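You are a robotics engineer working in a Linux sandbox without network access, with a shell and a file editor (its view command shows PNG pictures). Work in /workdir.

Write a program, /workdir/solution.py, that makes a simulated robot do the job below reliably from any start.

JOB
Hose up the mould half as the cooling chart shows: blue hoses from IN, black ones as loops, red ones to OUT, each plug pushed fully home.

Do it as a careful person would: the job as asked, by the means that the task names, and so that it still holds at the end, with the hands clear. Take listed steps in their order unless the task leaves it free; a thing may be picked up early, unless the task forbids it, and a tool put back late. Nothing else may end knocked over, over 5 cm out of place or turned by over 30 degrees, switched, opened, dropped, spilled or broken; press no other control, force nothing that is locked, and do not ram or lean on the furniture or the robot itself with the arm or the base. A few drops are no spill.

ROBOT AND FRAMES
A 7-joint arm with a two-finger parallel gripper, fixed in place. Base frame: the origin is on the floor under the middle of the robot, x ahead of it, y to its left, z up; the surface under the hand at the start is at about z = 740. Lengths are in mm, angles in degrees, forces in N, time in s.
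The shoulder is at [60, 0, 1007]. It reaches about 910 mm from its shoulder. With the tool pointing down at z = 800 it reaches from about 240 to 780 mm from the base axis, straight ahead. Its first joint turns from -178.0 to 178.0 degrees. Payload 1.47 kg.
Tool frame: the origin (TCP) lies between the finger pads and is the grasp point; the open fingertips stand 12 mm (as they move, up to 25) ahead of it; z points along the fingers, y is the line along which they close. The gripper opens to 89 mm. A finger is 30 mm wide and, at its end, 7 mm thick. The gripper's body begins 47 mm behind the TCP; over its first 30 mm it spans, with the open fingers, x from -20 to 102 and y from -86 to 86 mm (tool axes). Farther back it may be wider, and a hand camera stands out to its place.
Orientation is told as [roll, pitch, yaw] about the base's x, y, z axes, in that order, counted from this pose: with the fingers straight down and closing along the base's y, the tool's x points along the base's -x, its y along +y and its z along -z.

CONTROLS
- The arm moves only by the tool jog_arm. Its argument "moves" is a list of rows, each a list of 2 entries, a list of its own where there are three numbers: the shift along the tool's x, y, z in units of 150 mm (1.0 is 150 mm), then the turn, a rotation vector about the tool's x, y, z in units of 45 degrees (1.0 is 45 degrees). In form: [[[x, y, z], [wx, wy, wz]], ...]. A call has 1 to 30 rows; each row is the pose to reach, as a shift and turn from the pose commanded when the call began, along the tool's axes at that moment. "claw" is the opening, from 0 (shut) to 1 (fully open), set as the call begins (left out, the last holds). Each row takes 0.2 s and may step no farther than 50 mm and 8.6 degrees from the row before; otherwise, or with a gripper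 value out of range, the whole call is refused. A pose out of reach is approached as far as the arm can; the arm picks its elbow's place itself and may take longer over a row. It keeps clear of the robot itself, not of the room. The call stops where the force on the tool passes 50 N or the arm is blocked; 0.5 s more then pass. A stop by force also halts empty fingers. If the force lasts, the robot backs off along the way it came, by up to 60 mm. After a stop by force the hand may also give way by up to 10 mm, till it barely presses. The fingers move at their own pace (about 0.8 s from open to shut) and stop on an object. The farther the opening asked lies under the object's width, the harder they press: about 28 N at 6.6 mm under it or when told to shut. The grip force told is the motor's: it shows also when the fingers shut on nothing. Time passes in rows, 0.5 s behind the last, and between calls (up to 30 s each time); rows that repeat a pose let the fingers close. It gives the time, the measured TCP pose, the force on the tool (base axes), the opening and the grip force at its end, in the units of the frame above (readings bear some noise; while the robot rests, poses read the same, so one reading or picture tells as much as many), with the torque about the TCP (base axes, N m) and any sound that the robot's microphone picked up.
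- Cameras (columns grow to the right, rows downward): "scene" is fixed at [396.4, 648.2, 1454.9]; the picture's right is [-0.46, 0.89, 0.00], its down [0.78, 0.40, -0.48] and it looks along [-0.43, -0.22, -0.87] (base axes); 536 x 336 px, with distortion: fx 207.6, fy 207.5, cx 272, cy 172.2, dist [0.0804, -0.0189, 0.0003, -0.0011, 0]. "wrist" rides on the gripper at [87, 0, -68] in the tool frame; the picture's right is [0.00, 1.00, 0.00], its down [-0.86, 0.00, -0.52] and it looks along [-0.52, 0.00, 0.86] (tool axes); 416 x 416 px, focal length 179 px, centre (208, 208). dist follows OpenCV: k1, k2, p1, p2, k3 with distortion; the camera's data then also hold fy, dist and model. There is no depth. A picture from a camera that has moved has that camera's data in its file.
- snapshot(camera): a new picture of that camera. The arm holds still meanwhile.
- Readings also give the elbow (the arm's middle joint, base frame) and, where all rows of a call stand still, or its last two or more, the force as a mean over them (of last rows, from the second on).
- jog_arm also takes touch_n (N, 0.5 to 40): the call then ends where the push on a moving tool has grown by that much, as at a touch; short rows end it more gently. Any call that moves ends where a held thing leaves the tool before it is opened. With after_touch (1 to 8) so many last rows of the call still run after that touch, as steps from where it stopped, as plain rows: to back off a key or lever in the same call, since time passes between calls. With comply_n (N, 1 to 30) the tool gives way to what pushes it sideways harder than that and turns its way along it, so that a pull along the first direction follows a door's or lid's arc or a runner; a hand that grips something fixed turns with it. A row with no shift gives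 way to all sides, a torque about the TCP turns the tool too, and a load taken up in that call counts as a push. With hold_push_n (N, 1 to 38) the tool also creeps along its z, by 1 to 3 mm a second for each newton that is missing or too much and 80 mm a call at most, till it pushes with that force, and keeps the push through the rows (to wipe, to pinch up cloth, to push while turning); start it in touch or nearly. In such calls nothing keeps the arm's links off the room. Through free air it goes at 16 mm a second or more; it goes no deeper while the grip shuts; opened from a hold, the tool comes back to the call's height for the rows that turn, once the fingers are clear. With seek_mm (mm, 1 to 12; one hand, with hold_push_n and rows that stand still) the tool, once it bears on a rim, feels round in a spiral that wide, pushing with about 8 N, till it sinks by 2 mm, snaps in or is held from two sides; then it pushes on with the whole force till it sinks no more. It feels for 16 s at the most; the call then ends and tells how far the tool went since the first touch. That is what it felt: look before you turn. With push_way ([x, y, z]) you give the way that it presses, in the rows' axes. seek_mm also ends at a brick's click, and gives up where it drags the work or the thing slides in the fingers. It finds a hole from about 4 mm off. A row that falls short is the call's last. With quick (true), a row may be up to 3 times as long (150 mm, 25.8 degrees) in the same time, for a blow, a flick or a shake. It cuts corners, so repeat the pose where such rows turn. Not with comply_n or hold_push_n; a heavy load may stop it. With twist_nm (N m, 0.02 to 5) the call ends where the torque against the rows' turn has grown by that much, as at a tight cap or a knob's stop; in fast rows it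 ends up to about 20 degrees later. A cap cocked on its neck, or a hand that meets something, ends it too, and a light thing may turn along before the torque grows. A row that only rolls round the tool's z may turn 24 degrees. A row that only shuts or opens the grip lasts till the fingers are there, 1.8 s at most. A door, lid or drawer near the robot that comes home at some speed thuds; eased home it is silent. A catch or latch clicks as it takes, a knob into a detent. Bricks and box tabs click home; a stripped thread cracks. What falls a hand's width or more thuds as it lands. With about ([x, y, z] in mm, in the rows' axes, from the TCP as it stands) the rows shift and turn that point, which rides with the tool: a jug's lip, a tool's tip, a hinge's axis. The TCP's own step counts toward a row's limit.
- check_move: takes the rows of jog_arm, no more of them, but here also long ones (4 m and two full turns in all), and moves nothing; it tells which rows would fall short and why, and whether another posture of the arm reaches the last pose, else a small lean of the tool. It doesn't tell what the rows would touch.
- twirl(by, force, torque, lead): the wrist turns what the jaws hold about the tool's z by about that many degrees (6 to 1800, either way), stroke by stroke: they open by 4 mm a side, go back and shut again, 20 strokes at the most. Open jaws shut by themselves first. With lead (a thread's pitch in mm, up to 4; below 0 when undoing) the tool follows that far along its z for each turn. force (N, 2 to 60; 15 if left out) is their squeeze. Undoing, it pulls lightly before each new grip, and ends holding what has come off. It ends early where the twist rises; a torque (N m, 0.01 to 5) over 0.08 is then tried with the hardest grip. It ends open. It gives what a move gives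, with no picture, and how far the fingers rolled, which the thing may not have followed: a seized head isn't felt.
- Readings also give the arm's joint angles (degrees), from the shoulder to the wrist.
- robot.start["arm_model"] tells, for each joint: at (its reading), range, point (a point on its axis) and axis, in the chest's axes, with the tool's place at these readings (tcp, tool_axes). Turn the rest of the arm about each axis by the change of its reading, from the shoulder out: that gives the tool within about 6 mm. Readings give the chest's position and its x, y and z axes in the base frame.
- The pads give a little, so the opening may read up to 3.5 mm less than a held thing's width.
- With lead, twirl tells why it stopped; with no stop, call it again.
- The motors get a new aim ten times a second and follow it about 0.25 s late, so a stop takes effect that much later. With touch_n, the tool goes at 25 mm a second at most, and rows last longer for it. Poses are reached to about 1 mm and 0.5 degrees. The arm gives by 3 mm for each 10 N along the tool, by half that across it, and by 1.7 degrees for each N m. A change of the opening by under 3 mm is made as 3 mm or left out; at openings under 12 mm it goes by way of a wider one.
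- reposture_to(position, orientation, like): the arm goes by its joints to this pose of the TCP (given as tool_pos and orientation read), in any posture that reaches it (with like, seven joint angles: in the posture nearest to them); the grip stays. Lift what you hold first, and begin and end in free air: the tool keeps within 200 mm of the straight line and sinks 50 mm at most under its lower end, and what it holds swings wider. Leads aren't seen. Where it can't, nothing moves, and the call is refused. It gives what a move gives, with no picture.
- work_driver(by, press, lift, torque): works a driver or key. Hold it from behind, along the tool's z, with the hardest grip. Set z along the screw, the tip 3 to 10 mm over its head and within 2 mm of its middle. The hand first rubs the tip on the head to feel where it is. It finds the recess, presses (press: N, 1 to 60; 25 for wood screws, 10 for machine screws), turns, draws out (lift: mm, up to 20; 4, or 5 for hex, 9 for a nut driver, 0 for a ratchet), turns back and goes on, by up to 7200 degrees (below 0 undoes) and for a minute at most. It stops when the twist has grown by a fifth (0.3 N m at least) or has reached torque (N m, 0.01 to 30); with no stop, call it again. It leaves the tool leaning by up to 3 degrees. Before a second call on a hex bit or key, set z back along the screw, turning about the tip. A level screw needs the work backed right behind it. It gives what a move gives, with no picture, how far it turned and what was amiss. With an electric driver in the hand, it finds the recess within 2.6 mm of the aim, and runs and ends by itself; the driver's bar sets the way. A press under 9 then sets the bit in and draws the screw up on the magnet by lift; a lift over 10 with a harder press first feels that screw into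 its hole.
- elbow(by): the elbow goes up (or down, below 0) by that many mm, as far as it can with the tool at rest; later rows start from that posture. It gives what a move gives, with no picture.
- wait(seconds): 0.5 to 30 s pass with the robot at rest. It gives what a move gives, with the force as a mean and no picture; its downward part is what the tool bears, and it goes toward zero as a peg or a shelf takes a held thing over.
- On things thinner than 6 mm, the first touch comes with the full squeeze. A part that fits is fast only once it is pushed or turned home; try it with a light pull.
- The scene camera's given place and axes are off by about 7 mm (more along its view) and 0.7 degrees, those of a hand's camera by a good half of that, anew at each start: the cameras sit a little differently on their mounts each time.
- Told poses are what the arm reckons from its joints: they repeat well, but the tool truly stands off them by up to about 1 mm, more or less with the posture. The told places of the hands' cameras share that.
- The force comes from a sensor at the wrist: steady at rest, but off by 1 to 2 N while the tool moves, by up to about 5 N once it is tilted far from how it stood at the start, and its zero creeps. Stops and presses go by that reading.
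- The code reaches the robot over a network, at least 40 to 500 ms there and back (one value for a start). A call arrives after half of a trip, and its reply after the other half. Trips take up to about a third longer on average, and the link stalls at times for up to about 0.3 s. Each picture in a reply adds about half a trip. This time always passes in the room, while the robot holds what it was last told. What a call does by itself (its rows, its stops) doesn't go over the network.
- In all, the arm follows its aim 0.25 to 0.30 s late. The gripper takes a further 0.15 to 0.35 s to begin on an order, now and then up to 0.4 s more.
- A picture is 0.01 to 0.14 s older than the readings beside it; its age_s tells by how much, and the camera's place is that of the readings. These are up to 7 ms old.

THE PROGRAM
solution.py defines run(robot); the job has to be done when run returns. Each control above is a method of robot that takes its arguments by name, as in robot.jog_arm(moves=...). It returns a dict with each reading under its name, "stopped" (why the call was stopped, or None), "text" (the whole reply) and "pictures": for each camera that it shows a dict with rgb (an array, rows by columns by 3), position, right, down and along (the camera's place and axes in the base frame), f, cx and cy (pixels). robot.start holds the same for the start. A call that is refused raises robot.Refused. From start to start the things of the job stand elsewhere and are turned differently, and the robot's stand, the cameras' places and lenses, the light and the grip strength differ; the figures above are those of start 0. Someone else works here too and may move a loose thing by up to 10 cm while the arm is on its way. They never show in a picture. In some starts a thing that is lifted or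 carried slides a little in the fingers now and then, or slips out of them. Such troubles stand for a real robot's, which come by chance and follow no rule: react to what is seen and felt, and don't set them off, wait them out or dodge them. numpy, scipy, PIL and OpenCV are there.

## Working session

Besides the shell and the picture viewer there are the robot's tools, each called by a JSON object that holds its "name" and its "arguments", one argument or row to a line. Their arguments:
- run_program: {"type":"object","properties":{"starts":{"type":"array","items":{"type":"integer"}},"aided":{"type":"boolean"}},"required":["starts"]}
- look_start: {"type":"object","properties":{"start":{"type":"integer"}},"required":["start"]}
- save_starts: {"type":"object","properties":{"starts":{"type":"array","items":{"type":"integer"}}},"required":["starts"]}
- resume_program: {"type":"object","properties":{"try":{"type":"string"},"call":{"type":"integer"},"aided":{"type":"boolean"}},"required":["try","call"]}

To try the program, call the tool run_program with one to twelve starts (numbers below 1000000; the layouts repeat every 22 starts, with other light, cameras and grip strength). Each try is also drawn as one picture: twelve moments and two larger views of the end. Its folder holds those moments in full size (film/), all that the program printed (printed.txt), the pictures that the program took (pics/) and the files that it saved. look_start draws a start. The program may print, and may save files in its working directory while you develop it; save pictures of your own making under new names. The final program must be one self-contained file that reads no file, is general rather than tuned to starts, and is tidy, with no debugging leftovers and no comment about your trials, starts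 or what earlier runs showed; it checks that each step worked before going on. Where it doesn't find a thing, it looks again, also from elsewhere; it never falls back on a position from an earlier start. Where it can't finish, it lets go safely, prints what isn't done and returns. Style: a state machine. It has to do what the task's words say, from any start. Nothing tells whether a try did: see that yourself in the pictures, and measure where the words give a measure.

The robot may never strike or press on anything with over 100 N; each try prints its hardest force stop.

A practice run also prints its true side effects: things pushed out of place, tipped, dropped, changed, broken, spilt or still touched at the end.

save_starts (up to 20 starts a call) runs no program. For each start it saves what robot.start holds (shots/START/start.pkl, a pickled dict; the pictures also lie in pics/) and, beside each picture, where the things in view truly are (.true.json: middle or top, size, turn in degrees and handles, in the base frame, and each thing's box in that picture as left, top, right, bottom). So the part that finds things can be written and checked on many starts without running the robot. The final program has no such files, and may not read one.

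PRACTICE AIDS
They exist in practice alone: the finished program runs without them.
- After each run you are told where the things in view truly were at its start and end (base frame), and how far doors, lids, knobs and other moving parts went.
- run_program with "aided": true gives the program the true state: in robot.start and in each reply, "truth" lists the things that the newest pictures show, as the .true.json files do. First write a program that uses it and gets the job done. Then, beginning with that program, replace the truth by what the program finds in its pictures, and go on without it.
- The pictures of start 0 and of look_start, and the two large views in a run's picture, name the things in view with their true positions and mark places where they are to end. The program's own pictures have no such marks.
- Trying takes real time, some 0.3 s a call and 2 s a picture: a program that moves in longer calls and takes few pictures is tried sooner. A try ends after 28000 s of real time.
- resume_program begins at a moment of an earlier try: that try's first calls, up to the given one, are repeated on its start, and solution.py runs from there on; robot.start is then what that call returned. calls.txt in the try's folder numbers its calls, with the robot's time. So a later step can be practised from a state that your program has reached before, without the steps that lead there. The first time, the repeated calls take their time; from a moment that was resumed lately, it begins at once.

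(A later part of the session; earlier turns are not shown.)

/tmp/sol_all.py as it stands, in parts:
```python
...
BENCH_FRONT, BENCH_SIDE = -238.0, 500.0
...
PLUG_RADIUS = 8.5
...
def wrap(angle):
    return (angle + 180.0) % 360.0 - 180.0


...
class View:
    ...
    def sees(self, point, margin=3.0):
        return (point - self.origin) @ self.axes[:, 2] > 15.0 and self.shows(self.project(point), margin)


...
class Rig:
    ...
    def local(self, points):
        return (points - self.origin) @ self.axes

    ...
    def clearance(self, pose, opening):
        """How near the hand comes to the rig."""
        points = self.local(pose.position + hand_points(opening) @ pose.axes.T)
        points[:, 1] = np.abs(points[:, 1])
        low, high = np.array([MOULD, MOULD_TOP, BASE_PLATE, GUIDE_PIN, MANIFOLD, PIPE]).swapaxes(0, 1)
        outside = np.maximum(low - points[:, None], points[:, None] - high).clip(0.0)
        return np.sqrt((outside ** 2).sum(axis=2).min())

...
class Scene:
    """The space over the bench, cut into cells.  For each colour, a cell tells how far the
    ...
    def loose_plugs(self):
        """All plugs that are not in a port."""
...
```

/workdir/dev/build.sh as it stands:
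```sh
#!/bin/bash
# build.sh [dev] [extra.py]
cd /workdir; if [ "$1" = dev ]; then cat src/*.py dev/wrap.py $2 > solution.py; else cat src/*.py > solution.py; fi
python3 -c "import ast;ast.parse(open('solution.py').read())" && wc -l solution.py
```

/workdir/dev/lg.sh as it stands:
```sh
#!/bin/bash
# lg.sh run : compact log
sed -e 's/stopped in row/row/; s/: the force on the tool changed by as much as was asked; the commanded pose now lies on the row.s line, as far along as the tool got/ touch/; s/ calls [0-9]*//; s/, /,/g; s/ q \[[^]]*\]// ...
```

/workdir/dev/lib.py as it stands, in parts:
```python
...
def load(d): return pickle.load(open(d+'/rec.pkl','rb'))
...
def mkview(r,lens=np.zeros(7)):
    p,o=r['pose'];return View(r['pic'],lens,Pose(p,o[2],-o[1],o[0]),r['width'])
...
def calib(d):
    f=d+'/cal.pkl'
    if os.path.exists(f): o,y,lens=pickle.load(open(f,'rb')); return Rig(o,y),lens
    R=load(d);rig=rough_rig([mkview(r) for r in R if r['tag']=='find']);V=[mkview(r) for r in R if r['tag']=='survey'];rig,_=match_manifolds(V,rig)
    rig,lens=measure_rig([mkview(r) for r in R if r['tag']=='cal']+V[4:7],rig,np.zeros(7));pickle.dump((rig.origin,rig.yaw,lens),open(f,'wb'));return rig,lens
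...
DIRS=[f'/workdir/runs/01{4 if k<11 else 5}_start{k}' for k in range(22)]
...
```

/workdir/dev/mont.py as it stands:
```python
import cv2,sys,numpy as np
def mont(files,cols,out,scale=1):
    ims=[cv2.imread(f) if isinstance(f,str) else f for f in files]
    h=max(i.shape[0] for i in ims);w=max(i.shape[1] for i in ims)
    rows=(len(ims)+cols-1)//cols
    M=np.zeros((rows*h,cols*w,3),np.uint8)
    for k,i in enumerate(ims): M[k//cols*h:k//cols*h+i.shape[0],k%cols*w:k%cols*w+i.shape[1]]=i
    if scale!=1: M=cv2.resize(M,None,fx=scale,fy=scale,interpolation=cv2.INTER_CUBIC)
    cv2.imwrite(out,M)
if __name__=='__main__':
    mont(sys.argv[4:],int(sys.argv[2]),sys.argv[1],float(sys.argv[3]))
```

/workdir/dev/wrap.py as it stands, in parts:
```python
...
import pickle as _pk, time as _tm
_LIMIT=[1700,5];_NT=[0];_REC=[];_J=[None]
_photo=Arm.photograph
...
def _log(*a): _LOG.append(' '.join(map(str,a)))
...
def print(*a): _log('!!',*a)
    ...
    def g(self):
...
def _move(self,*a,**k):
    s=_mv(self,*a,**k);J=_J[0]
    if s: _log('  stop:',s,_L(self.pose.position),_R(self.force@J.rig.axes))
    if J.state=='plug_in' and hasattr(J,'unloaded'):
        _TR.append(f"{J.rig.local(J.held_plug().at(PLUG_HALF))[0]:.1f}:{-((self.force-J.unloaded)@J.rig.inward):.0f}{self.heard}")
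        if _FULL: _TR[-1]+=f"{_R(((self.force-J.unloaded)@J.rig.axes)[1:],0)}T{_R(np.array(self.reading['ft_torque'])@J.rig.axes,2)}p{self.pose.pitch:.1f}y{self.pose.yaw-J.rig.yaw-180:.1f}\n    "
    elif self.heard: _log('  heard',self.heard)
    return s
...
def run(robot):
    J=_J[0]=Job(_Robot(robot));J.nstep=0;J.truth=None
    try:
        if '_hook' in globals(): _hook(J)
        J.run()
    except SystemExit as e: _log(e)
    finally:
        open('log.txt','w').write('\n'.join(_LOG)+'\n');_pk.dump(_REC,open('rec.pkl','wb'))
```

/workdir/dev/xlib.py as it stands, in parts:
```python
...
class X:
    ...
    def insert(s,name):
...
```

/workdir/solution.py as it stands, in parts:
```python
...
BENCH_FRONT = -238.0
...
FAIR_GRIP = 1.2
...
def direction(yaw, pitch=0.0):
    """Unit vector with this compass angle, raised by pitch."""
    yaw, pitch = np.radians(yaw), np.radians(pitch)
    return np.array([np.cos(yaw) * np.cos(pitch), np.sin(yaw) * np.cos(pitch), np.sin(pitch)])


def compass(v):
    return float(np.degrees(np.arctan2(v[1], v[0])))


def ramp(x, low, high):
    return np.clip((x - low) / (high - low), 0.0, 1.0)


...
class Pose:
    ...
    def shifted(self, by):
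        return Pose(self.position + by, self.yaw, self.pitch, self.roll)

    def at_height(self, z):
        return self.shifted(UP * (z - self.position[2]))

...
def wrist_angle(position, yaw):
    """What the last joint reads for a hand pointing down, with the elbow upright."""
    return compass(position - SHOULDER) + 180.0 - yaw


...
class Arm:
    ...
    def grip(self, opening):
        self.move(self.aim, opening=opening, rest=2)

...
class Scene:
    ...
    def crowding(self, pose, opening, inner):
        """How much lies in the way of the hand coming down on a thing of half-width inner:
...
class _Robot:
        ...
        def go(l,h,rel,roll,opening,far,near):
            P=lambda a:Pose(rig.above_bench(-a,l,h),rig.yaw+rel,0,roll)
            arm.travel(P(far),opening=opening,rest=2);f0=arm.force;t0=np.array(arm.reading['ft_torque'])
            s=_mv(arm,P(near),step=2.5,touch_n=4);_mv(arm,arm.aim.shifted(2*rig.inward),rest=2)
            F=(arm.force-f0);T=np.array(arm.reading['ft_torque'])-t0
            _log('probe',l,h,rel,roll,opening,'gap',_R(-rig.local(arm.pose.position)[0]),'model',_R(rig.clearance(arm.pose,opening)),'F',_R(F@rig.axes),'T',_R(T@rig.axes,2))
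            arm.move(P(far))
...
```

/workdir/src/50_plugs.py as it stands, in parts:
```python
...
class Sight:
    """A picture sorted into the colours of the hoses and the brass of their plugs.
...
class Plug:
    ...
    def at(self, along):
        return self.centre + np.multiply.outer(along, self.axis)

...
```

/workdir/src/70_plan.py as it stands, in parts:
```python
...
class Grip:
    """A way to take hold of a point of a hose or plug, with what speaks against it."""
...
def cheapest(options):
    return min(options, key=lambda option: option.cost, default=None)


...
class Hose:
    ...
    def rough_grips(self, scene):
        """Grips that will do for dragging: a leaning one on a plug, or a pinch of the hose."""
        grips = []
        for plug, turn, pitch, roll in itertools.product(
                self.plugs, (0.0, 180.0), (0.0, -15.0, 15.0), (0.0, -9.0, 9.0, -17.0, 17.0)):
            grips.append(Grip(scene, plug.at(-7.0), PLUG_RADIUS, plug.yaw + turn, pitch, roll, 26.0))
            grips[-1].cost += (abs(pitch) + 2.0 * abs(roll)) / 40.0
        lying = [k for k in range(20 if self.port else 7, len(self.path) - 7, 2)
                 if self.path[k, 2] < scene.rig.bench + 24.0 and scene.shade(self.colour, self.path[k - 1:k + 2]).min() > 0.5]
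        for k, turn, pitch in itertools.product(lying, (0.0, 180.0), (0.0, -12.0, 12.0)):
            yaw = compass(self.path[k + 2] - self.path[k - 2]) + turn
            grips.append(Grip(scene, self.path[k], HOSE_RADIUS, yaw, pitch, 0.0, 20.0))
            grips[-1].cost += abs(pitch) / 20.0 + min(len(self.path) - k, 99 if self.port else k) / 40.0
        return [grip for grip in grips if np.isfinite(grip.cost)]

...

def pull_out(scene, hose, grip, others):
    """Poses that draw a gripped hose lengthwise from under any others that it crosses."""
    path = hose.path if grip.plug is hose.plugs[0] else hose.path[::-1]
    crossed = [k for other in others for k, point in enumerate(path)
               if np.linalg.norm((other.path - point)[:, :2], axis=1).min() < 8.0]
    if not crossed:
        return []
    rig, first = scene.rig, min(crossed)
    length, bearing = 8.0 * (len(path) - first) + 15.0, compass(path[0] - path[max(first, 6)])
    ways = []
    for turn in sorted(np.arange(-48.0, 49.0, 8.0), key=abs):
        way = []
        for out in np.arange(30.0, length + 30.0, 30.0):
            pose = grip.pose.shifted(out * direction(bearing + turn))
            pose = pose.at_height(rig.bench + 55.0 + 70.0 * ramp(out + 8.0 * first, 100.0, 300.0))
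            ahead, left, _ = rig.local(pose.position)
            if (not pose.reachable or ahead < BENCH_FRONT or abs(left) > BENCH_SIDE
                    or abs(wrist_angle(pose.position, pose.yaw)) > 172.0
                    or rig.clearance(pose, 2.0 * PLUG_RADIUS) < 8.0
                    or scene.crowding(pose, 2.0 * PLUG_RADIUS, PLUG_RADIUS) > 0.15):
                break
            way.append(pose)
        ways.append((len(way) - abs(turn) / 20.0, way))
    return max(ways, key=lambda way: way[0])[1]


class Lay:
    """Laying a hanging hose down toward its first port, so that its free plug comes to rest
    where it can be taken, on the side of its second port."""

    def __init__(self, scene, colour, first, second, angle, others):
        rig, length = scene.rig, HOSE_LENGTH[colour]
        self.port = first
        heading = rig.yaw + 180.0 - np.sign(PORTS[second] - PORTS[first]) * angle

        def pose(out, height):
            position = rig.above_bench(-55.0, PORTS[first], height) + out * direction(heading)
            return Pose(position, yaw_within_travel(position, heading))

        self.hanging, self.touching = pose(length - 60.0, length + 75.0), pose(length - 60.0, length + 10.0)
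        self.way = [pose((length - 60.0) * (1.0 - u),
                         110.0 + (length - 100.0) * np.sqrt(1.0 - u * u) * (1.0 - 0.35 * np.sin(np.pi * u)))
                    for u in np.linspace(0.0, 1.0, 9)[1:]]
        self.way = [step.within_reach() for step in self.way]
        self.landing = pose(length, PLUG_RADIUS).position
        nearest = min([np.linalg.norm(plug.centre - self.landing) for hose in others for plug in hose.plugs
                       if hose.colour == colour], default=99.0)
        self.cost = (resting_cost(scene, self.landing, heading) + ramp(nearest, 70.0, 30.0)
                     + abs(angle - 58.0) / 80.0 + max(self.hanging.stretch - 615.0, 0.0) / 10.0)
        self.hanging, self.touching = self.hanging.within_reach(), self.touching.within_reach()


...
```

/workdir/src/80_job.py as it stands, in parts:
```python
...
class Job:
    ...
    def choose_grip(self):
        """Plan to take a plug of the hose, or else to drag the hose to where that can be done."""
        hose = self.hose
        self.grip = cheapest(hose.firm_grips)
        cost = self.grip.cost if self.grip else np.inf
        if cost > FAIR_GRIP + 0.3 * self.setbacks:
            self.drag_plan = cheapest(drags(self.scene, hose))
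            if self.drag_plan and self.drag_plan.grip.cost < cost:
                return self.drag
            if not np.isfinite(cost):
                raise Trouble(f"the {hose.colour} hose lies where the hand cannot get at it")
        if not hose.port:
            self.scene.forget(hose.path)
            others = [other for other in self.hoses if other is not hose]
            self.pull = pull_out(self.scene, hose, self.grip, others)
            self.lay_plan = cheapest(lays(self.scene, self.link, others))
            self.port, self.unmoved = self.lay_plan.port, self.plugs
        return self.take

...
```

```bash
cd /workdir && cat > /tmp/t2.py <<'EOF'
import sys; sys.path.insert(0,'/workdir/dev')
from lib import *
d=DIRS[7];R=load(d);rig,lens=calib(d);sc=Scene([Sight(mkview(r,lens),rig) for r in R if r['tag']=='survey'],rig);P=sc.loose_plugs()
p=min(P,key=lambda p:np.linalg.norm(rig.local(p.centre)-[-37,-5,-40]));print(rig.local(p.centre),wrap(p.yaw-rig.yaw))
for turn in (0,180):
  for pitch in (0,-15,15):
    o=[]
    for roll in (17,21,24,27,30):
        G=[Grip(sc,p.at(-7.),PLUG_RADIUS,p.yaw+turn,pitch,s*roll,24.) for s in(-1,1)];g=max(G,key=lambda g:rig.clearance(g.pose,24.))
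        o.append(f'r{g.pose.roll:.0f} c{rig.clearance(g.pose,24.):.1f} h{g.pose.position[2]-rig.bench:.1f} cost{g.cost:.1f}')
    print(turn,pitch,*o,sep=' | ')
EOF
python3 /tmp/t2.py
```

```text
[-37.9406996    2.12864839 -39.22429195] 93.64924455782091
0 | 0 | r-17 c0.0 h30.7 costinf | r-21 c1.6 h31.4 costinf | r-24 c6.3 h31.8 cost1.3 | r-27 c11.3 h32.1 cost1.3 | r-30 c16.6 h32.4 cost1.2
0 | -15 | r-17 c0.0 h33.7 costinf | r-21 c4.8 h34.4 cost1.2 | r-24 c10.2 h34.8 cost0.9 | r-27 c15.7 h35.1 cost1.0 | r-30 c20.8 h35.3 cost1.0
0 | 15 | r-17 c0.0 h33.7 costinf | r-21 c1.7 h34.4 costinf | r-24 c6.6 h34.8 cost1.7 | r-27 c11.6 h35.1 cost1.2 | r-30 c16.9 h35.3 cost1.0
180 | 0 | r-17 c0.0 h30.7 costinf | r21 c1.6 h31.4 costinf | r24 c6.3 h31.8 cost1.3 | r27 c11.3 h32.1 cost1.3 | r30 c16.6 h32.4 cost1.2
180 | -15 | r-17 c0.0 h33.7 costinf | r21 c1.7 h34.4 costinf | r24 c6.6 h34.8 cost1.7 | r27 c11.6 h35.1 cost1.2 | r30 c16.9 h35.3 cost1.0
180 | 15 | r-17 c0.0 h33.7 costinf | r21 c4.8 h34.4 cost1.2 | r24 c10.2 h34.8 cost0.9 | r27 c15.7 h35.1 cost1.0 | r30 c20.8 h35.3 cost1.0
```

View /workdir/dev/c11.png

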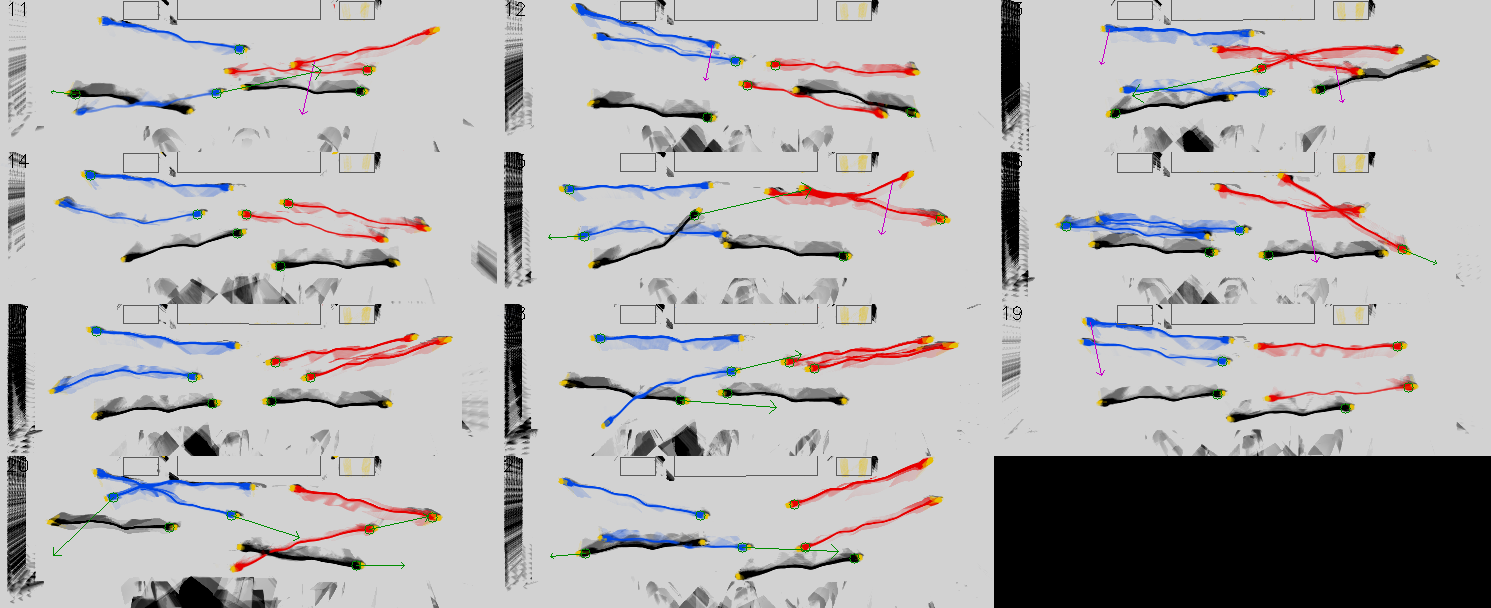

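```bash
cd /workdir && python3 - <<'EOF'
def sub(f,a,b):
    s=open(f).read();assert s.count(a)==1,(f,a,s.count(a));open(f,'w').write(s.replace(a,b))
P='src/70_plan.py'
sub(P,"(0.0, -9.0, 9.0, -17.0, 17.0)):","(0.0, -9.0, 9.0, -16.0, 16.0, -22.0, 22.0)):")
s=open(P).read()
a=s.index("def pull_out(");b=s.index("class Lay:")
s=s[:a]+'''class Pull:
    """Drawing a hose lengthwise, by a firm grip, from under any others that it crosses."""

    def __init__(self, scene, hose, grip, others):
        self.grip, self.way, self.cost = grip, [], grip.cost
        path = hose.path if grip.plug is hose.plugs[0] else hose.path[::-1]
        crossed = [k for other in others for k, point in enumerate(path)
                   if np.linalg.norm((other.path - point)[:, :2], axis=1).min() < 8.0]
        if crossed:
            first = min(crossed)
            length, bearing = 8.0 * (len(path) - first) + 15.0, compass(path[0] - path[max(first, 6)])
            ways = {turn: list(self.free_way(scene, bearing + turn, 8.0 * first, length))
                    for turn in np.arange(-48.0, 49.0, 8.0)}
            self.way = ways[max(ways, key=lambda turn: len(ways[turn]) - abs(turn) / 20.0)]
            self.cost += max(length - 30.0 * len(self.way), 0.0) / 100.0

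    def free_way(self, scene, bearing, crossing, length):
        """Poses along a bearing, as far as the hand is free to go.  They rise as they get
        away from the crossing."""
        rig, opening = scene.rig, 2.0 * PLUG_RADIUS
        for out in np.arange(30.0, length + 30.0, 30.0):
            pose = self.grip.pose.shifted(out * direction(bearing))
            pose = pose.at_height(rig.bench + 55.0 + 70.0 * ramp(crossing + out, 100.0, 300.0))
            ahead, left, _ = rig.local(pose.position)
            if (not pose.reachable or ahead < BENCH_FRONT or abs(left) > BENCH_SIDE
                    or abs(wrist_angle(pose.position, pose.yaw)) > 172.0
                    or rig.clearance(pose, opening) < 8.0 or scene.crowding(pose, opening, PLUG_RADIUS) > 0.15):
                return
            yield pose


'''+s[b:]
open(P,'w').write(s)
J='src/80_job.py'
sub(J,'''        if cost > FAIR_GRIP + 0.3 * self.setbacks:
''','''        fair = FAIR_GRIP + 0.3 * self.setbacks
        if cost > fair:
''')
sub(J,'''            self.pull = pull_out(self.scene, hose, self.grip, others)
''','''            pull = cheapest(Pull(self.scene, hose, grip, others) for grip in hose.firm_grips
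                            if grip.cost <= max(cost, fair))
            self.grip, self.pull = pull.grip, pull.way
''')
EOF
sed -i 's/_LIMIT=\[1700,5\]/_LIMIT=[1900,7]/' dev/wrap.py; dev/build.sh dev; free -m; python3 -m pyflakes solution.py 2>/dev/null | head
```

```text
1622 solution.py
               total        used        free      shared  buff/cache   available
Mem:            3984         359        3525          13         326        3625
Swap:              0           0           0
```

{"name": "run_program", "arguments": {
  "starts": [7,15,16,20,6,4,13,21],
  "aided": true
}}

```text
start 7: the program crashed; ended at 160 s after 91 calls; force stops 0; side effects: cool blue b is still touched; picture: runs/018_start7/film.png
truly, at the start (base frame, mm): blue hose middle [662.0, 82.0, 744.0]; blue hose plug middle [701.0, 257.0, 748.0], turned -15.0 degrees; blue hose plug middle [623.0, -94.0, 748.0], turned -177.0 degrees; blue hose middle [624.0, -2.0, 744.0]; blue hose plug middle [662.0, 174.0, 748.0], turned -15.0 degrees; blue hose plug middle [587.0, -178.0, 748.0], turned -176.0 degrees; black hose middle [475.0, 91.0, 744.0]; black hose plug middle [461.0, 240.0, 748.0], turned 3.0 degrees; black hose plug middle [489.0, -58.0, 748.0], turned -170.0 degrees; black hose middle [469.0, -455.0, 747.0]; black hose plug middle [448.0, -307.0, 748.0], turned 0.0 degrees; black hose plug middle [484.0, -604.0, 748.0], turned -172.0 degrees; red hose middle [464.0, -416.0, 745.0]; red hose plug middle [511.0, -243.0, 748.0], turned 172.0 degrees; red hose plug middle [431.0, -592.0, 748.0], turned -7.0 degrees; red hose middle [649.0, -361.0, 744.0]
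truly, at the end (base frame, mm): blue hose middle [662.0, 82.0, 744.0]; blue hose plug middle [701.0, 257.0, 748.0], turned -15.0 degrees; blue hose plug middle [623.0, -94.0, 748.0], turned -177.0 degrees; blue hose middle [515.0, 11.0, 762.0]; blue hose plug middle [440.0, -146.0, 749.0], turned -16.0 degrees; blue hose plug middle [647.0, 107.0, 788.0], turned -102.0 degrees; black hose middle [475.0, 91.0, 744.0]; black hose plug middle [461.0, 240.0, 749.0], turned 5.0 degrees; black hose plug middle [489.0, -58.0, 749.0], turned 5.0 degrees; black hose middle [469.0, -455.0, 747.0]; black hose plug middle [448.0, -307.0, 748.0], turned 0.0 degrees; red hose middle [464.0, -416.0, 745.0]; red hose plug middle [511.0, -243.0, 748.0], turned 172.0 degrees; red hose middle [604.0, -409.0, 744.0]; red hose plug middle [563.0, -234.0, 749.0], turned 6.0 degrees
Traceback (most recent call last):
  File "solution.py", line 1619, in run
    J.run()
    ~~~~~^^
  File "solution.py", line 1207, in run
    state = state()
  File "solution.py", line 1582, in g
    try: return f(self)
                ~^^^^^^
  File "solution.py", line 1490, in plug_in
    if self.push(left, up):
       ~~~~~~~~~^^^^^^^^^^
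  File "solution.py", line 1605, in _p
    _TR.clear();r=_push(self,*a,**k);_log('  push',self.port,a,r,*_TR[2:],'off',_R(self.rig.local(self.held_plug().at(PLUG_HALF))[1:]-[PORTS[self.port],0]));return r
                  ~~~~~^^^^^^^^^^^^^
  File "solution.py", line 1470, in push
    arm.move(self.before_port(9.0, left, up), step=12.0, touch_n=8.0)
    ~~~~~~~~^^^^^^^^^^^^^^^^^^^^^^^^^^^^^^^^^^^^^^^^^^^^^^^^^^^^^^^^^
  File "solution.py", line 1598, in _move
    _TR.append(f"{J.rig.local(J.held_plug().at(PLUG_HALF))[0]:.1f}:{-((self.force-J.unloaded)@J.rig.inward):.0f}{self.heard}")
                                                                       ~~~~~~~~~~^~~~~~~~~~~
TypeError: unsupported operand type(s) for -: 'float' and 'NoneType'

start 15: the program crashed; ended at 119 s after 65 calls; force stops 0; side effects: cool blue a is still touched; picture: runs/018_start15/film.png
truly, at the start (base frame, mm): blue hose middle [245.0, 582.0, 744.0]; blue hose plug middle [115.0, 707.0, 748.0], turned 44.0 degrees; blue hose plug middle [376.0, 458.0, 748.0], turned -118.0 degrees; blue hose middle [191.0, 480.0, 744.0]; blue hose plug middle [56.0, 597.0, 748.0], turned -119.0 degrees; blue hose plug middle [313.0, 348.0, 748.0], turned 12.0 degrees; black hose middle [165.0, 456.0, 747.0]; black hose plug middle [32.0, 521.0, 748.0], turned -121.0 degrees; black hose plug middle [310.0, 432.0, 748.0], turned 79.0 degrees; black hose middle [400.0, 203.0, 744.0]; black hose plug middle [304.0, 318.0, 748.0], turned 38.0 degrees; black hose plug middle [495.0, 88.0, 748.0], turned -135.0 degrees; red hose middle [635.0, 134.0, 744.0]; red hose plug middle [538.0, 285.0, 748.0], turned -147.0 degrees; red hose plug middle [731.0, -18.0, 748.0], turned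 33.0 degrees; red hose middle [597.0, 214.0, 747.0]
truly, at the end (base frame, mm): blue hose middle [245.0, 582.0, 744.0]; blue hose middle [185.0, 483.0, 760.0]; blue hose plug middle [341.0, 501.0, 787.0], turned -45.0 degrees; blue hose plug middle [25.0, 554.0, 749.0], turned -124.0 degrees; black hose middle [160.0, 460.0, 744.0]; black hose plug middle [21.0, 516.0, 748.0], turned 63.0 degrees; black hose plug middle [305.0, 425.0, 749.0], turned -97.0 degrees; black hose middle [400.0, 203.0, 744.0]; black hose plug middle [304.0, 318.0, 748.0], turned 38.0 degrees; black hose plug middle [495.0, 88.0, 748.0], turned -135.0 degrees; red hose middle [635.0, 134.0, 744.0]; red hose plug middle [731.0, -18.0, 748.0], turned 33.0 degrees; red hose middle [597.0, 214.0, 747.0]; cooling chart middle [697.0, 559.0, 915.0], turned -45.0 degrees
Traceback (most recent call last):
  File "solution.py", line 1619, in run
    J.run()
    ~~~~~^^
  File "solution.py", line 1207, in run
    state = state()
  File "solution.py", line 1582, in g
    try: return f(self)
                ~^^^^^^
  File "solution.py", line 1490, in plug_in
    if self.push(left, up):
       ~~~~~~~~~^^^^^^^^^^
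  File "solution.py", line 1605, in _p
    _TR.clear();r=_push(self,*a,**k);_log('  push',self.port,a,r,*_TR[2:],'off',_R(self.rig.local(self.held_plug().at(PLUG_HALF))[1:]-[PORTS[self.port],0]));return r
                  ~~~~~^^^^^^^^^^^^^
  File "solution.py", line 1470, in push
    arm.move(self.before_port(9.0, left, up), step=12.0, touch_n=8.0)
    ~~~~~~~~^^^^^^^^^^^^^^^^^^^^^^^^^^^^^^^^^^^^^^^^^^^^^^^^^^^^^^^^^
  File "solution.py", line 1598, in _move
    _TR.append(f"{J.rig.local(J.held_plug().at(PLUG_HALF))[0]:.1f}:{-((self.force-J.unloaded)@J.rig.inward):.0f}{self.heard}")
                                                                       ~~~~~~~~~~^~~~~~~~~~~
TypeError: unsupported operand type(s) for -: 'float' and 'NoneType'

start 16: the program crashed; ended at 124 s after 67 calls; force stops 0; side effects: cool blue b is still touched; picture: runs/018_start16/film.png
truly, at the start (base frame, mm): blue hose middle [282.0, 413.0, 744.0]; blue hose plug middle [399.0, 276.0, 748.0], turned -124.0 degrees; blue hose middle [202.0, 470.0, 744.0]; blue hose plug middle [320.0, 334.0, 748.0], turned -124.0 degrees; black hose middle [208.0, 403.0, 744.0]; black hose plug middle [307.0, 290.0, 748.0], turned -134.0 degrees; black hose middle [497.0, 93.0, 744.0]; black hose plug middle [390.0, 198.0, 748.0], turned 44.0 degrees; black hose plug middle [604.0, -12.0, 748.0], turned -129.0 degrees; red hose middle [527.0, 244.0, 745.0]; red hose plug middle [430.0, 395.0, 748.0], turned -146.0 degrees; red hose plug middle [641.0, 105.0, 748.0], turned 44.0 degrees; red hose middle [604.0, 128.0, 748.0]; red hose plug middle [563.0, 303.0, 748.0], turned 11.0 degrees; red hose plug middle [649.0, -47.0, 748.0], turned -161.0 degrees
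truly, at the end (base frame, mm): blue hose middle [217.0, 435.0, 760.0]; blue hose plug middle [376.0, 467.0, 788.0], turned -49.0 degrees; blue hose middle [202.0, 470.0, 744.0]; blue hose plug middle [320.0, 333.0, 748.0], turned -139.0 degrees; black hose middle [208.0, 403.0, 744.0]; black hose plug middle [109.0, 515.0, 749.0], turned 41.0 degrees; black hose plug middle [307.0, 290.0, 748.0], turned -139.0 degrees; black hose middle [497.0, 93.0, 744.0]; black hose plug middle [390.0, 198.0, 748.0], turned 44.0 degrees; black hose plug middle [604.0, -12.0, 748.0], turned -129.0 degrees; red hose middle [527.0, 244.0, 745.0]; red hose plug middle [430.0, 395.0, 748.0], turned -146.0 degrees; red hose plug middle [641.0, 105.0, 748.0], turned 44.0 degrees; red hose middle [604.0, 128.0, 748.0]; red hose plug middle [563.0, 303.0, 748.0], turned 11.0 degrees; red hose plug middle [649.0, -47.0, 748.0], turned -161.0 degrees
Traceback (most recent call last):
  File "solution.py", line 1619, in run
    J.run()
    ~~~~~^^
  File "solution.py", line 1207, in run
    state = state()
  File "solution.py", line 1582, in g
    try: return f(self)
                ~^^^^^^
  File "solution.py", line 1490, in plug_in
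    if self.push(left, up):
       ~~~~~~~~~^^^^^^^^^^
  File "solution.py", line 1605, in _p
    _TR.clear();r=_push(self,*a,**k);_log('  push',self.port,a,r,*_TR[2:],'off',_R(self.rig.local(self.held_plug().at(PLUG_HALF))[1:]-[PORTS[self.port],0]));return r
                  ~~~~~^^^^^^^^^^^^^
  File "solution.py", line 1470, in push
    arm.move(self.before_port(9.0, left, up), step=12.0, touch_n=8.0)
    ~~~~~~~~^^^^^^^^^^^^^^^^^^^^^^^^^^^^^^^^^^^^^^^^^^^^^^^^^^^^^^^^^
  File "solution.py", line 1598, in _move
    _TR.append(f"{J.rig.local(J.held_plug().at(PLUG_HALF))[0]:.1f}:{-((self.force-J.unloaded)@J.rig.inward):.0f}{self.heard}")
                                                                       ~~~~~~~~~~^~~~~~~~~~~
TypeError: unsupported operand type(s) for -: 'float' and 'NoneType'

start 20: the program crashed; ended at 129 s after 69 calls; force stops 0; side effects: cool blue a is still touched; picture: runs/018_start20/film.png
truly, at the start (base frame, mm): blue hose middle [499.0, 90.0, 747.0]; blue hose plug middle [468.0, 265.0, 748.0], turned -147.0 degrees; blue hose plug middle [495.0, -89.0, 748.0], turned -9.0 degrees; blue hose middle [476.0, 122.0, 744.0]; blue hose plug middle [531.0, 293.0, 748.0], turned -21.0 degrees; blue hose plug middle [424.0, -50.0, 748.0], turned 168.0 degrees; black hose middle [401.0, 254.0, 744.0]; black hose plug middle [407.0, 404.0, 748.0], turned -4.0 degrees; black hose plug middle [394.0, 105.0, 748.0], turned -177.0 degrees; black hose middle [319.0, -213.0, 750.0]; black hose plug middle [344.0, -66.0, 748.0], turned -14.0 degrees; black hose plug middle [300.0, -362.0, 748.0], turned 177.0 degrees; red hose middle [352.0, -220.0, 745.0]; red hose plug middle [291.0, -51.0, 748.0], turned 20.0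 degrees; red hose plug middle [392.0, -395.0, 748.0], turned -169.0 degrees; red hose middle [456.0, -374.0, 744.0]
truly, at the end (base frame, mm): blue hose middle [372.0, 161.0, 760.0]; blue hose plug middle [497.0, 63.0, 788.0], turned 85.0 degrees; blue hose plug middle [304.0, 322.0, 749.0], turned -168.0 degrees; blue hose middle [475.0, 122.0, 744.0]; blue hose plug middle [531.0, 293.0, 749.0], turned -17.0 degrees; blue hose plug middle [424.0, -50.0, 749.0], turned 166.0 degrees; black hose middle [400.0, 254.0, 744.0]; black hose plug middle [407.0, 404.0, 749.0], turned -2.0 degrees; black hose plug middle [394.0, 105.0, 748.0], turned 178.0 degrees; black hose middle [319.0, -213.0, 750.0]; black hose plug middle [344.0, -66.0, 748.0], turned -14.0 degrees; red hose middle [352.0, -220.0, 745.0]; red hose plug middle [291.0, -51.0, 748.0], turned 20.0 degrees; red hose middle [456.0, -374.0, 744.0]; red hose plug middle [492.0, -198.0, 748.0], turned -14.0 degrees; cooling chart middle [801.0, 0.0, 915.0], turned -89.0 degrees
Traceback (most recent call last):
  File "solution.py", line 1619, in run
    J.run()
    ~~~~~^^
  File "solution.py", line 1207, in run
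    state = state()
  File "solution.py", line 1582, in g
    try: return f(self)
                ~^^^^^^
  File "solution.py", line 1490, in plug_in
    if self.push(left, up):
       ~~~~~~~~~^^^^^^^^^^
  File "solution.py", line 1605, in _p
    _TR.clear();r=_push(self,*a,**k);_log('  push',self.port,a,r,*_TR[2:],'off',_R(self.rig.local(self.held_plug().at(PLUG_HALF))[1:]-[PORTS[self.port],0]));return r
                  ~~~~~^^^^^^^^^^^^^
  File "solution.py", line 1470, in push
    arm.move(self.before_port(9.0, left, up), step=12.0, touch_n=8.0)
    ~~~~~~~~^^^^^^^^^^^^^^^^^^^^^^^^^^^^^^^^^^^^^^^^^^^^^^^^^^^^^^^^^
  File "solution.py", line 1598, in _move
    _TR.append(f"{J.rig.local(J.held_plug().at(PLUG_HALF))[0]:.1f}:{-((self.force-J.unloaded)@J.rig.inward):.0f}{self.heard}")
                                                                       ~~~~~~~~~~^~~~~~~~~~~
TypeError: unsupported operand type(s) for -: 'float' and 'NoneType'

start 6: the program crashed; ended at 202 s after 90 calls; force stops 0; side effects: cool blue b is still touched; picture: runs/018_start6/film.png
truly, at the start (base frame, mm): blue hose middle [476.0, 379.0, 745.0]; blue hose plug middle [331.0, 486.0, 748.0], turned -126.0 degrees; blue hose plug middle [626.0, 280.0, 748.0], turned 56.0 degrees; blue hose middle [351.0, 489.0, 744.0]; blue hose plug middle [204.0, 593.0, 748.0], turned 52.0 degrees; blue hose plug middle [497.0, 385.0, 748.0], turned -78.0 degrees; black hose middle [364.0, 359.0, 744.0]; black hose plug middle [237.0, 439.0, 748.0], turned 56.0 degrees; black hose plug middle [490.0, 278.0, 748.0], turned -117.0 degrees; black hose middle [590.0, 54.0, 744.0]; black hose plug middle [466.0, 137.0, 748.0], turned 54.0 degrees; black hose plug middle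 [715.0, -30.0, 748.0], turned -119.0 degrees; red hose middle [673.0, 41.0, 744.0]; red hose plug middle [529.0, 149.0, 748.0], turned 50.0 degrees; red hose plug middle [816.0, -67.0, 748.0], turned 49.0 degrees; red hose middle [598.0, 119.0, 744.0]
truly, at the end (base frame, mm): blue hose middle [326.0, 403.0, 763.0]; blue hose plug middle [164.0, 465.0, 749.0], turned -122.0 degrees; blue hose plug middle [484.0, 430.0, 787.0], turned 127.0 degrees; blue hose middle [351.0, 489.0, 744.0]; blue hose plug middle [204.0, 593.0, 748.0], turned 54.0 degrees; black hose middle [363.0, 359.0, 744.0]; black hose plug middle [237.0, 439.0, 749.0], turned 58.0 degrees; black hose plug middle [488.0, 277.0, 748.0], turned -124.0 degrees; black hose middle [590.0, 54.0, 744.0]; black hose plug middle [466.0, 137.0, 748.0], turned 54.0 degrees; red hose middle [673.0, 41.0, 744.0]; red hose plug middle [529.0, 149.0, 748.0], turned 50.0 degrees; red hose middle [598.0, 119.0, 744.0]; red hose plug middle [444.0, 212.0, 748.0], turned 56.0 degrees; cooling chart middle [753.0, 602.0, 915.0], turned -47.0 degrees
Traceback (most recent call last):
  File "solution.py", line 1619, in run
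    J.run()
    ~~~~~^^
  File "solution.py", line 1207, in run
    state = state()
  File "solution.py", line 1582, in g
    try: return f(self)
                ~^^^^^^
  File "solution.py", line 1490, in plug_in
    if self.push(left, up):
       ~~~~~~~~~^^^^^^^^^^
  File "solution.py", line 1605, in _p
    _TR.clear();r=_push(self,*a,**k);_log('  push',self.port,a,r,*_TR[2:],'off',_R(self.rig.local(self.held_plug().at(PLUG_HALF))[1:]-[PORTS[self.port],0]));return r
                  ~~~~~^^^^^^^^^^^^^
  File "solution.py", line 1470, in push
    arm.move(self.before_port(9.0, left, up), step=12.0, touch_n=8.0)
    ~~~~~~~~^^^^^^^^^^^^^^^^^^^^^^^^^^^^^^^^^^^^^^^^^^^^^^^^^^^^^^^^^
  File "solution.py", line 1598, in _move
    _TR.append(f"{J.rig.local(J.held_plug().at(PLUG_HALF))[0]:.1f}:{-((self.force-J.unloaded)@J.rig.inward):.0f}{self.heard}")
                                                                       ~~~~~~~~~~^~~~~~~~~~~
TypeError: unsupported operand type(s) for -: 'float' and 'NoneType'

start 4: the program crashed; ended at 85 s after 44 calls; force stops 0; side effects: none; picture: runs/018_start4/film.png
truly, at the start (base frame, mm): blue hose middle [345.0, 511.0, 744.0]; blue hose plug middle [263.0, 671.0, 748.0], turned 24.0 degrees; blue hose plug middle [427.0, 351.0, 748.0], turned -105.0 degrees; blue hose middle [428.0, 419.0, 747.0]; blue hose plug middle [305.0, 549.0, 748.0], turned 36.0 degrees; blue hose plug middle [547.0, 284.0, 748.0], turned -138.0 degrees; black hose middle [370.0, 314.0, 744.0]; black hose plug middle [231.0, 370.0, 748.0], turned 66.0 degrees; black hose plug middle [508.0, 257.0, 748.0], turned -107.0 degrees; black hose middle [573.0, -6.0, 744.0]; black hose plug middle [457.0, 89.0, 748.0],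 turned 49.0 degrees; black hose plug middle [688.0, -102.0, 748.0], turned -125.0 degrees; red hose middle [743.0, 63.0, 744.0]; red hose plug middle [619.0, 192.0, 748.0], turned 41.0 degrees; red hose plug middle [868.0, -67.0, 748.0], turned 39.0 degrees; red hose middle [701.0, 38.0, 744.0]
truly, at the end (base frame, mm): blue hose middle [345.0, 511.0, 744.0]; blue hose plug middle [263.0, 671.0, 748.0], turned 24.0 degrees; blue hose plug middle [427.0, 351.0, 748.0], turned -105.0 degrees; blue hose middle [428.0, 419.0, 747.0]; blue hose plug middle [305.0, 549.0, 748.0], turned 36.0 degrees; blue hose plug middle [547.0, 284.0, 748.0], turned -138.0 degrees; black hose middle [370.0, 314.0, 744.0]; black hose plug middle [231.0, 370.0, 748.0], turned 66.0 degrees; black hose plug middle [508.0, 257.0, 748.0], turned -107.0 degrees; black hose middle [573.0, -6.0, 744.0]; black hose plug middle [457.0, 89.0, 748.0], turned 49.0 degrees; black hose plug middle [688.0, -102.0, 748.0], turned -125.0 degrees; red hose middle [743.0, 63.0, 744.0]; red hose plug middle [619.0, 192.0, 748.0], turned 41.0 degrees; red hose plug middle [868.0, -67.0, 748.0], turned 39.0 degrees; red hose middle [701.0, 38.0, 744.0]
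Traceback (most recent call last):
  File "solution.py", line 1619, in run
    J.run()
    ~~~~~^^
  File "solution.py", line 1207, in run
    state = state()
  File "solution.py", line 1582, in g
    try: return f(self)
                ~^^^^^^
  File "solution.py", line 1296, in survey
    self.plugs = self.scene.loose_plugs()
                 ~~~~~~~~~~~~~~~~~~~~~~^^
  File "solution.py", line 783, in loose_plugs
    if not any(self.look_alike(plug, other) for other in distinct):
           ~~~^^^^^^^^^^^^^^^^^^^^^^^^^^^^^^^^^^^^^^^^^^^^^^^^^^^^
  File "solution.py", line 783, in <genexpr>
    if not any(self.look_alike(plug, other) for other in distinct):
               ~~~~~~~~~~~~~~~^^^^^^^^^^^^^
  File "solution.py", line 790, in look_alike
    view = min((s.view for s in self.sights if s.view.sees(plug.centre)),
ValueError: min() iterable argument is empty

start 13: the program crashed; ended at 169 s after 87 calls; force stops 0; side effects: cool blue b is still touched; picture: runs/018_start13/film.png
truly, at the start (base frame, mm): blue hose middle [366.0, 406.0, 744.0]; blue hose plug middle [244.0, 537.0, 748.0], turned 40.0 degrees; blue hose plug middle [489.0, 274.0, 748.0], turned -121.0 degrees; blue hose middle [291.0, 267.0, 744.0]; blue hose plug middle [166.0, 396.0, 748.0], turned 41.0 degrees; blue hose plug middle [417.0, 138.0, 748.0], turned -121.0 degrees; black hose middle [220.0, 287.0, 744.0]; black hose plug middle [101.0, 377.0, 748.0], turned 51.0 degrees; black hose plug middle [340.0, 196.0, 748.0], turned -122.0 degrees; black hose middle [633.0, -22.0, 744.0]; black hose plug middle [506.0, 57.0, 748.0], turned 56.0 degrees; black hose plug middle [760.0, -102.0, 748.0], turned -116.0 degrees; red hose middle [514.0, 164.0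, 745.0]; red hose plug middle [403.0, 304.0, 748.0], turned 43.0 degrees; red hose plug middle [614.0, 15.0, 748.0], turned -140.0 degrees; red hose middle [591.0, 103.0, 747.0]
truly, at the end (base frame, mm): blue hose middle [310.0, 379.0, 744.0]; blue hose plug middle [168.0, 488.0, 749.0], turned 45.0 degrees; blue hose middle [219.0, 373.0, 760.0]; blue hose plug middle [57.0, 437.0, 749.0], turned 59.0 degrees; black hose middle [220.0, 287.0, 744.0]; black hose plug middle [101.0, 377.0, 748.0], turned 51.0 degrees; black hose plug middle [340.0, 196.0, 748.0], turned -122.0 degrees; black hose middle [633.0, -22.0, 744.0]; black hose plug middle [760.0, -102.0, 748.0], turned -116.0 degrees; red hose middle [514.0, 164.0, 745.0]; red hose plug middle [614.0, 15.0, 748.0], turned -140.0 degrees; red hose middle [591.0, 103.0, 747.0]; red hose plug middle [439.0, 198.0, 748.0], turned 61.0 degrees; red hose plug middle [721.0, -20.0, 748.0], turned -138.0 degrees; cooling chart middle [698.0, 516.0, 915.0], turned -40.0 degrees
Traceback (most recent call last):
  File "solution.py", line 1619, in run
    J.run()
    ~~~~~^^
  File "solution.py", line 1207, in run
    state = state()
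  File "solution.py", line 1582, in g
    try: return f(self)
                ~^^^^^^
  File "solution.py", line 1490, in plug_in
    if self.push(left, up):
       ~~~~~~~~~^^^^^^^^^^
  File "solution.py", line 1605, in _p
    _TR.clear();r=_push(self,*a,**k);_log('  push',self.port,a,r,*_TR[2:],'off',_R(self.rig.local(self.held_plug().at(PLUG_HALF))[1:]-[PORTS[self.port],0]));return r
                  ~~~~~^^^^^^^^^^^^^
  File "solution.py", line 1470, in push
    arm.move(self.before_port(9.0, left, up), step=12.0, touch_n=8.0)
    ~~~~~~~~^^^^^^^^^^^^^^^^^^^^^^^^^^^^^^^^^^^^^^^^^^^^^^^^^^^^^^^^^
  File "solution.py", line 1598, in _move
    _TR.append(f"{J.rig.local(J.held_plug().at(PLUG_HALF))[0]:.1f}:{-((self.force-J.unloaded)@J.rig.inward):.0f}{self.heard}")
                                                                       ~~~~~~~~~~^~~~~~~~~~~
TypeError: unsupported operand type(s) for -: 'float' and 'NoneType'

start 21: the program crashed; ended at 134 s after 65 calls; force stops 0; side effects: cool blue b is still touched; picture: runs/018_start21/film.png
truly, at the start (base frame, mm): blue hose middle [227.0, 573.0, 744.0]; blue hose plug middle [321.0, 420.0, 748.0], turned -133.0 degrees; blue hose middle [221.0, 423.0, 744.0]; blue hose plug middle [103.0, 558.0, 748.0], turned 38.0 degrees; blue hose plug middle [340.0, 288.0, 748.0], turned -134.0 degrees; black hose middle [154.0, 476.0, 746.0]; black hose plug middle [37.0, 570.0, 748.0], turned 51.0 degrees; black hose plug middle [267.0, 378.0, 748.0], turned -116.0 degrees; black hose middle [398.0, 161.0, 744.0]; black hose plug middle [277.0, 249.0, 748.0], turned 52.0 degrees; black hose plug middle [519.0, 73.0, 748.0], turned -121.0 degrees; red hose middle [596.0, 113.0, 744.0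]; red hose plug middle [434.0, 190.0, 748.0], turned 62.0 degrees; red hose plug middle [758.0, 36.0, 748.0], turned 60.0 degrees; red hose middle [652.0, 204.0, 744.0]; red hose plug middle [493.0, 287.0, 748.0], turned 60.0 degrees
truly, at the end (base frame, mm): blue hose middle [227.0, 573.0, 744.0]; blue hose plug middle [134.0, 727.0, 748.0], turned 29.0 degrees; blue hose plug middle [321.0, 420.0, 748.0], turned -133.0 degrees; blue hose middle [223.0, 445.0, 761.0]; blue hose plug middle [303.0, 292.0, 749.0], turned 41.0 degrees; blue hose plug middle [240.0, 603.0, 789.0], turned -48.0 degrees; black hose middle [204.0, 401.0, 747.0]; black hose plug middle [84.0, 492.0, 749.0], turned 46.0 degrees; black hose plug middle [322.0, 309.0, 749.0], turned -121.0 degrees; black hose middle [398.0, 161.0, 744.0]; black hose plug middle [277.0, 248.0, 749.0], turned 54.0 degrees; black hose plug middle [519.0, 73.0, 748.0], turned -126.0 degrees; red hose middle [596.0, 113.0, 744.0]; red hose plug middle [434.0, 190.0, 748.0], turned 62.0 degrees; red hose plug middle [758.0, 36.0, 748.0], turned 60.0 degrees; red hose middle [652.0, 204.0, 744.0]
Traceback (most recent call last):
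  File "solution.py", line 1619, in run
    J.run()
    ~~~~~^^
  File "solution.py", line 1207, in run
    state = state()
  File "solution.py", line 1582, in g
    try: return f(self)
                ~^^^^^^
  File "solution.py", line 1490, in plug_in
    if self.push(left, up):
       ~~~~~~~~~^^^^^^^^^^
  File "solution.py", line 1605, in _p
    _TR.clear();r=_push(self,*a,**k);_log('  push',self.port,a,r,*_TR[2:],'off',_R(self.rig.local(self.held_plug().at(PLUG_HALF))[1:]-[PORTS[self.port],0]));return r
                  ~~~~~^^^^^^^^^^^^^
  File "solution.py", line 1470, in push
    arm.move(self.before_port(9.0, left, up), step=12.0, touch_n=8.0)
    ~~~~~~~~^^^^^^^^^^^^^^^^^^^^^^^^^^^^^^^^^^^^^^^^^^^^^^^^^^^^^^^^^
  File "solution.py", line 1598, in _move
    _TR.append(f"{J.rig.local(J.held_plug().at(PLUG_HALF))[0]:.1f}:{-((self.force-J.unloaded)@J.rig.inward):.0f}{self.heard}")
                                                                       ~~~~~~~~~~^~~~~~~~~~~
TypeError: unsupported operand type(s) for -: 'float' and 'NoneType'
```

```bash
cd /workdir && python3 - <<'EOF'
def sub(f,a,b):
    s=open(f).read();assert s.count(a)==1,(f,a,s.count(a));open(f,'w').write(s.replace(a,b))
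W='dev/wrap.py'
sub(W,"hasattr(J,'unloaded')","J.unloaded is not None")
sub(W,"    except SystemExit as e: _log(e)\n","    except SystemExit as e: _log(e)\n    except Exception:\n        import traceback;_log(traceback.format_exc())\n")
sub(W,"_log('  push',self.port,a,r,*_TR[2:],'off'","_log('  push',self.port,a,r,*(_TR[-2:] if r and a==(0,0) else _TR[2:]),'off'")
sub('src/55_scene.py','''        view = min((s.view for s in self.sights if s.view.sees(plug.centre)),
                   key=lambda view: np.linalg.norm(view.origin - plug.centre))
''','''        view = min((sight.view for sight in self.sights),
                   key=lambda view: (not view.sees(plug.centre), np.linalg.norm(view.origin - plug.centre)))
''')
EOF
for k in 7 15 16 20 6 4 13 21; do echo "== $k"; dev/lg.sh 018_start$k | grep -E "take [a-z]|drag \[|stop|slide|!! [^T]|heard" | cut -c1-200; done
```

```text
== 7
  drag [-38,-5,-39] [-73.0,-53.0,0.0] o 26.0 pr 0.0 -22.0 cost [2.1,2.6]
  stop: row 5 touch [-48,-5,-15] [0.0,-0.5,0.4]
  take blue [-89,6,-39] -103 0 cost 0.1 -> IN A landing [-221,15,-40] 0.0 lean 0.0
  slide 1.25 held [9.8,19.0] true [10.3,0.2,16.6]
12 take t 110 - 132 pics 32 w 16.8
  slide 1.5 held [9.8,19.0] true [11.0,0.4,16.5]
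== 15
  take blue [-163,415,-40] 102 -6 cost 0.0 -> 1 landing [-206,431,-40] 0.1 lean 0.0 pull [-165,495,77]
  slide 2.0 held [9.9,17.3] true [10.4,0.4,17.4]
8 take t 64 - 88 pics 24 w 16.8
  slide 1.0 held [9.9,17.3] true [10.3,0.1,17.8]
== 16
  take blue [-147,-3,-39] -95 4 cost 0.0 -> 1 landing [-235,414,-40] 0.0 lean 0.0
  slide 0.75 held [10.9,17.9] true [10.4,-0.2,16.9]
8 take t 66 - 90 pics 24 w 16.8
  slide 0.5 held [10.9,17.9] true [10.9,-0.0,17.1]
== 20
  take blue [-56,350,-42] 108 -6 cost 0.0 -> 1 landing [-221,423,-40] 0.0 lean 0.0 pull [-202,488,77]
  slide 1.75 held [9.8,19.0] true [11.0,-0.5,21.0]
8 take t 69 - 94 pics 25 w 15.6
  slide 1.25 held [9.8,19.0] true [10.4,-0.6,21.1]
== 6
  drag [-35,-53,-40] [-88.0,-19.0,0.0] o 26.0 pr 15.0 22.0 cost [1.9,2.4]
  take blue [-124,-79,-40] -81 -1 cost 0.0 -> 1 landing [-221,423,-40] 0.0 lean 0.0 pull [-126,-338,77]
  slide 1.5 held [10.0,18.3] true [11.1,0.4,19.0]
13 take t 118 - 144 pics 31 w 15.5
  slide 1.25 held [10.0,18.3] true [9.6,0.7,18.9]
== 4
== 13
  drag [-23,334,-39] [-88.0,19.0,0.0] o 26.0 pr -15.0 0.0 cost [1.2,1.7]
  take blue [-182,-62,-40] -92 0 cost 0.0 -> 1 landing [-221,423,-40] 0.0 lean 0.0
  slide 1.25 held [10.4,17.4] true [10.9,0.1,18.5]
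13 take t 110 - 133 pics 31 w 16.8
  slide 1.0 held [10.4,17.4] true [10.5,0.1,18.5]
== 21
  take blue [-181,-2,-39] -92 4 cost 0.0 -> IN A landing [-191,-1,-40] 0.1 lean 0.0 pull [-187,-232,77]
  slide 0.75 held [11.3,17.7] true [11.4,0.4,16.8]
8 take t 67 - 92 pics 24 w 16.8
  slide 0.25 held [11.3,17.7] true [11.8,0.3,17.6]
```

```bash
cd /workdir && dev/build.sh dev
```

```text
1624 solution.py
```

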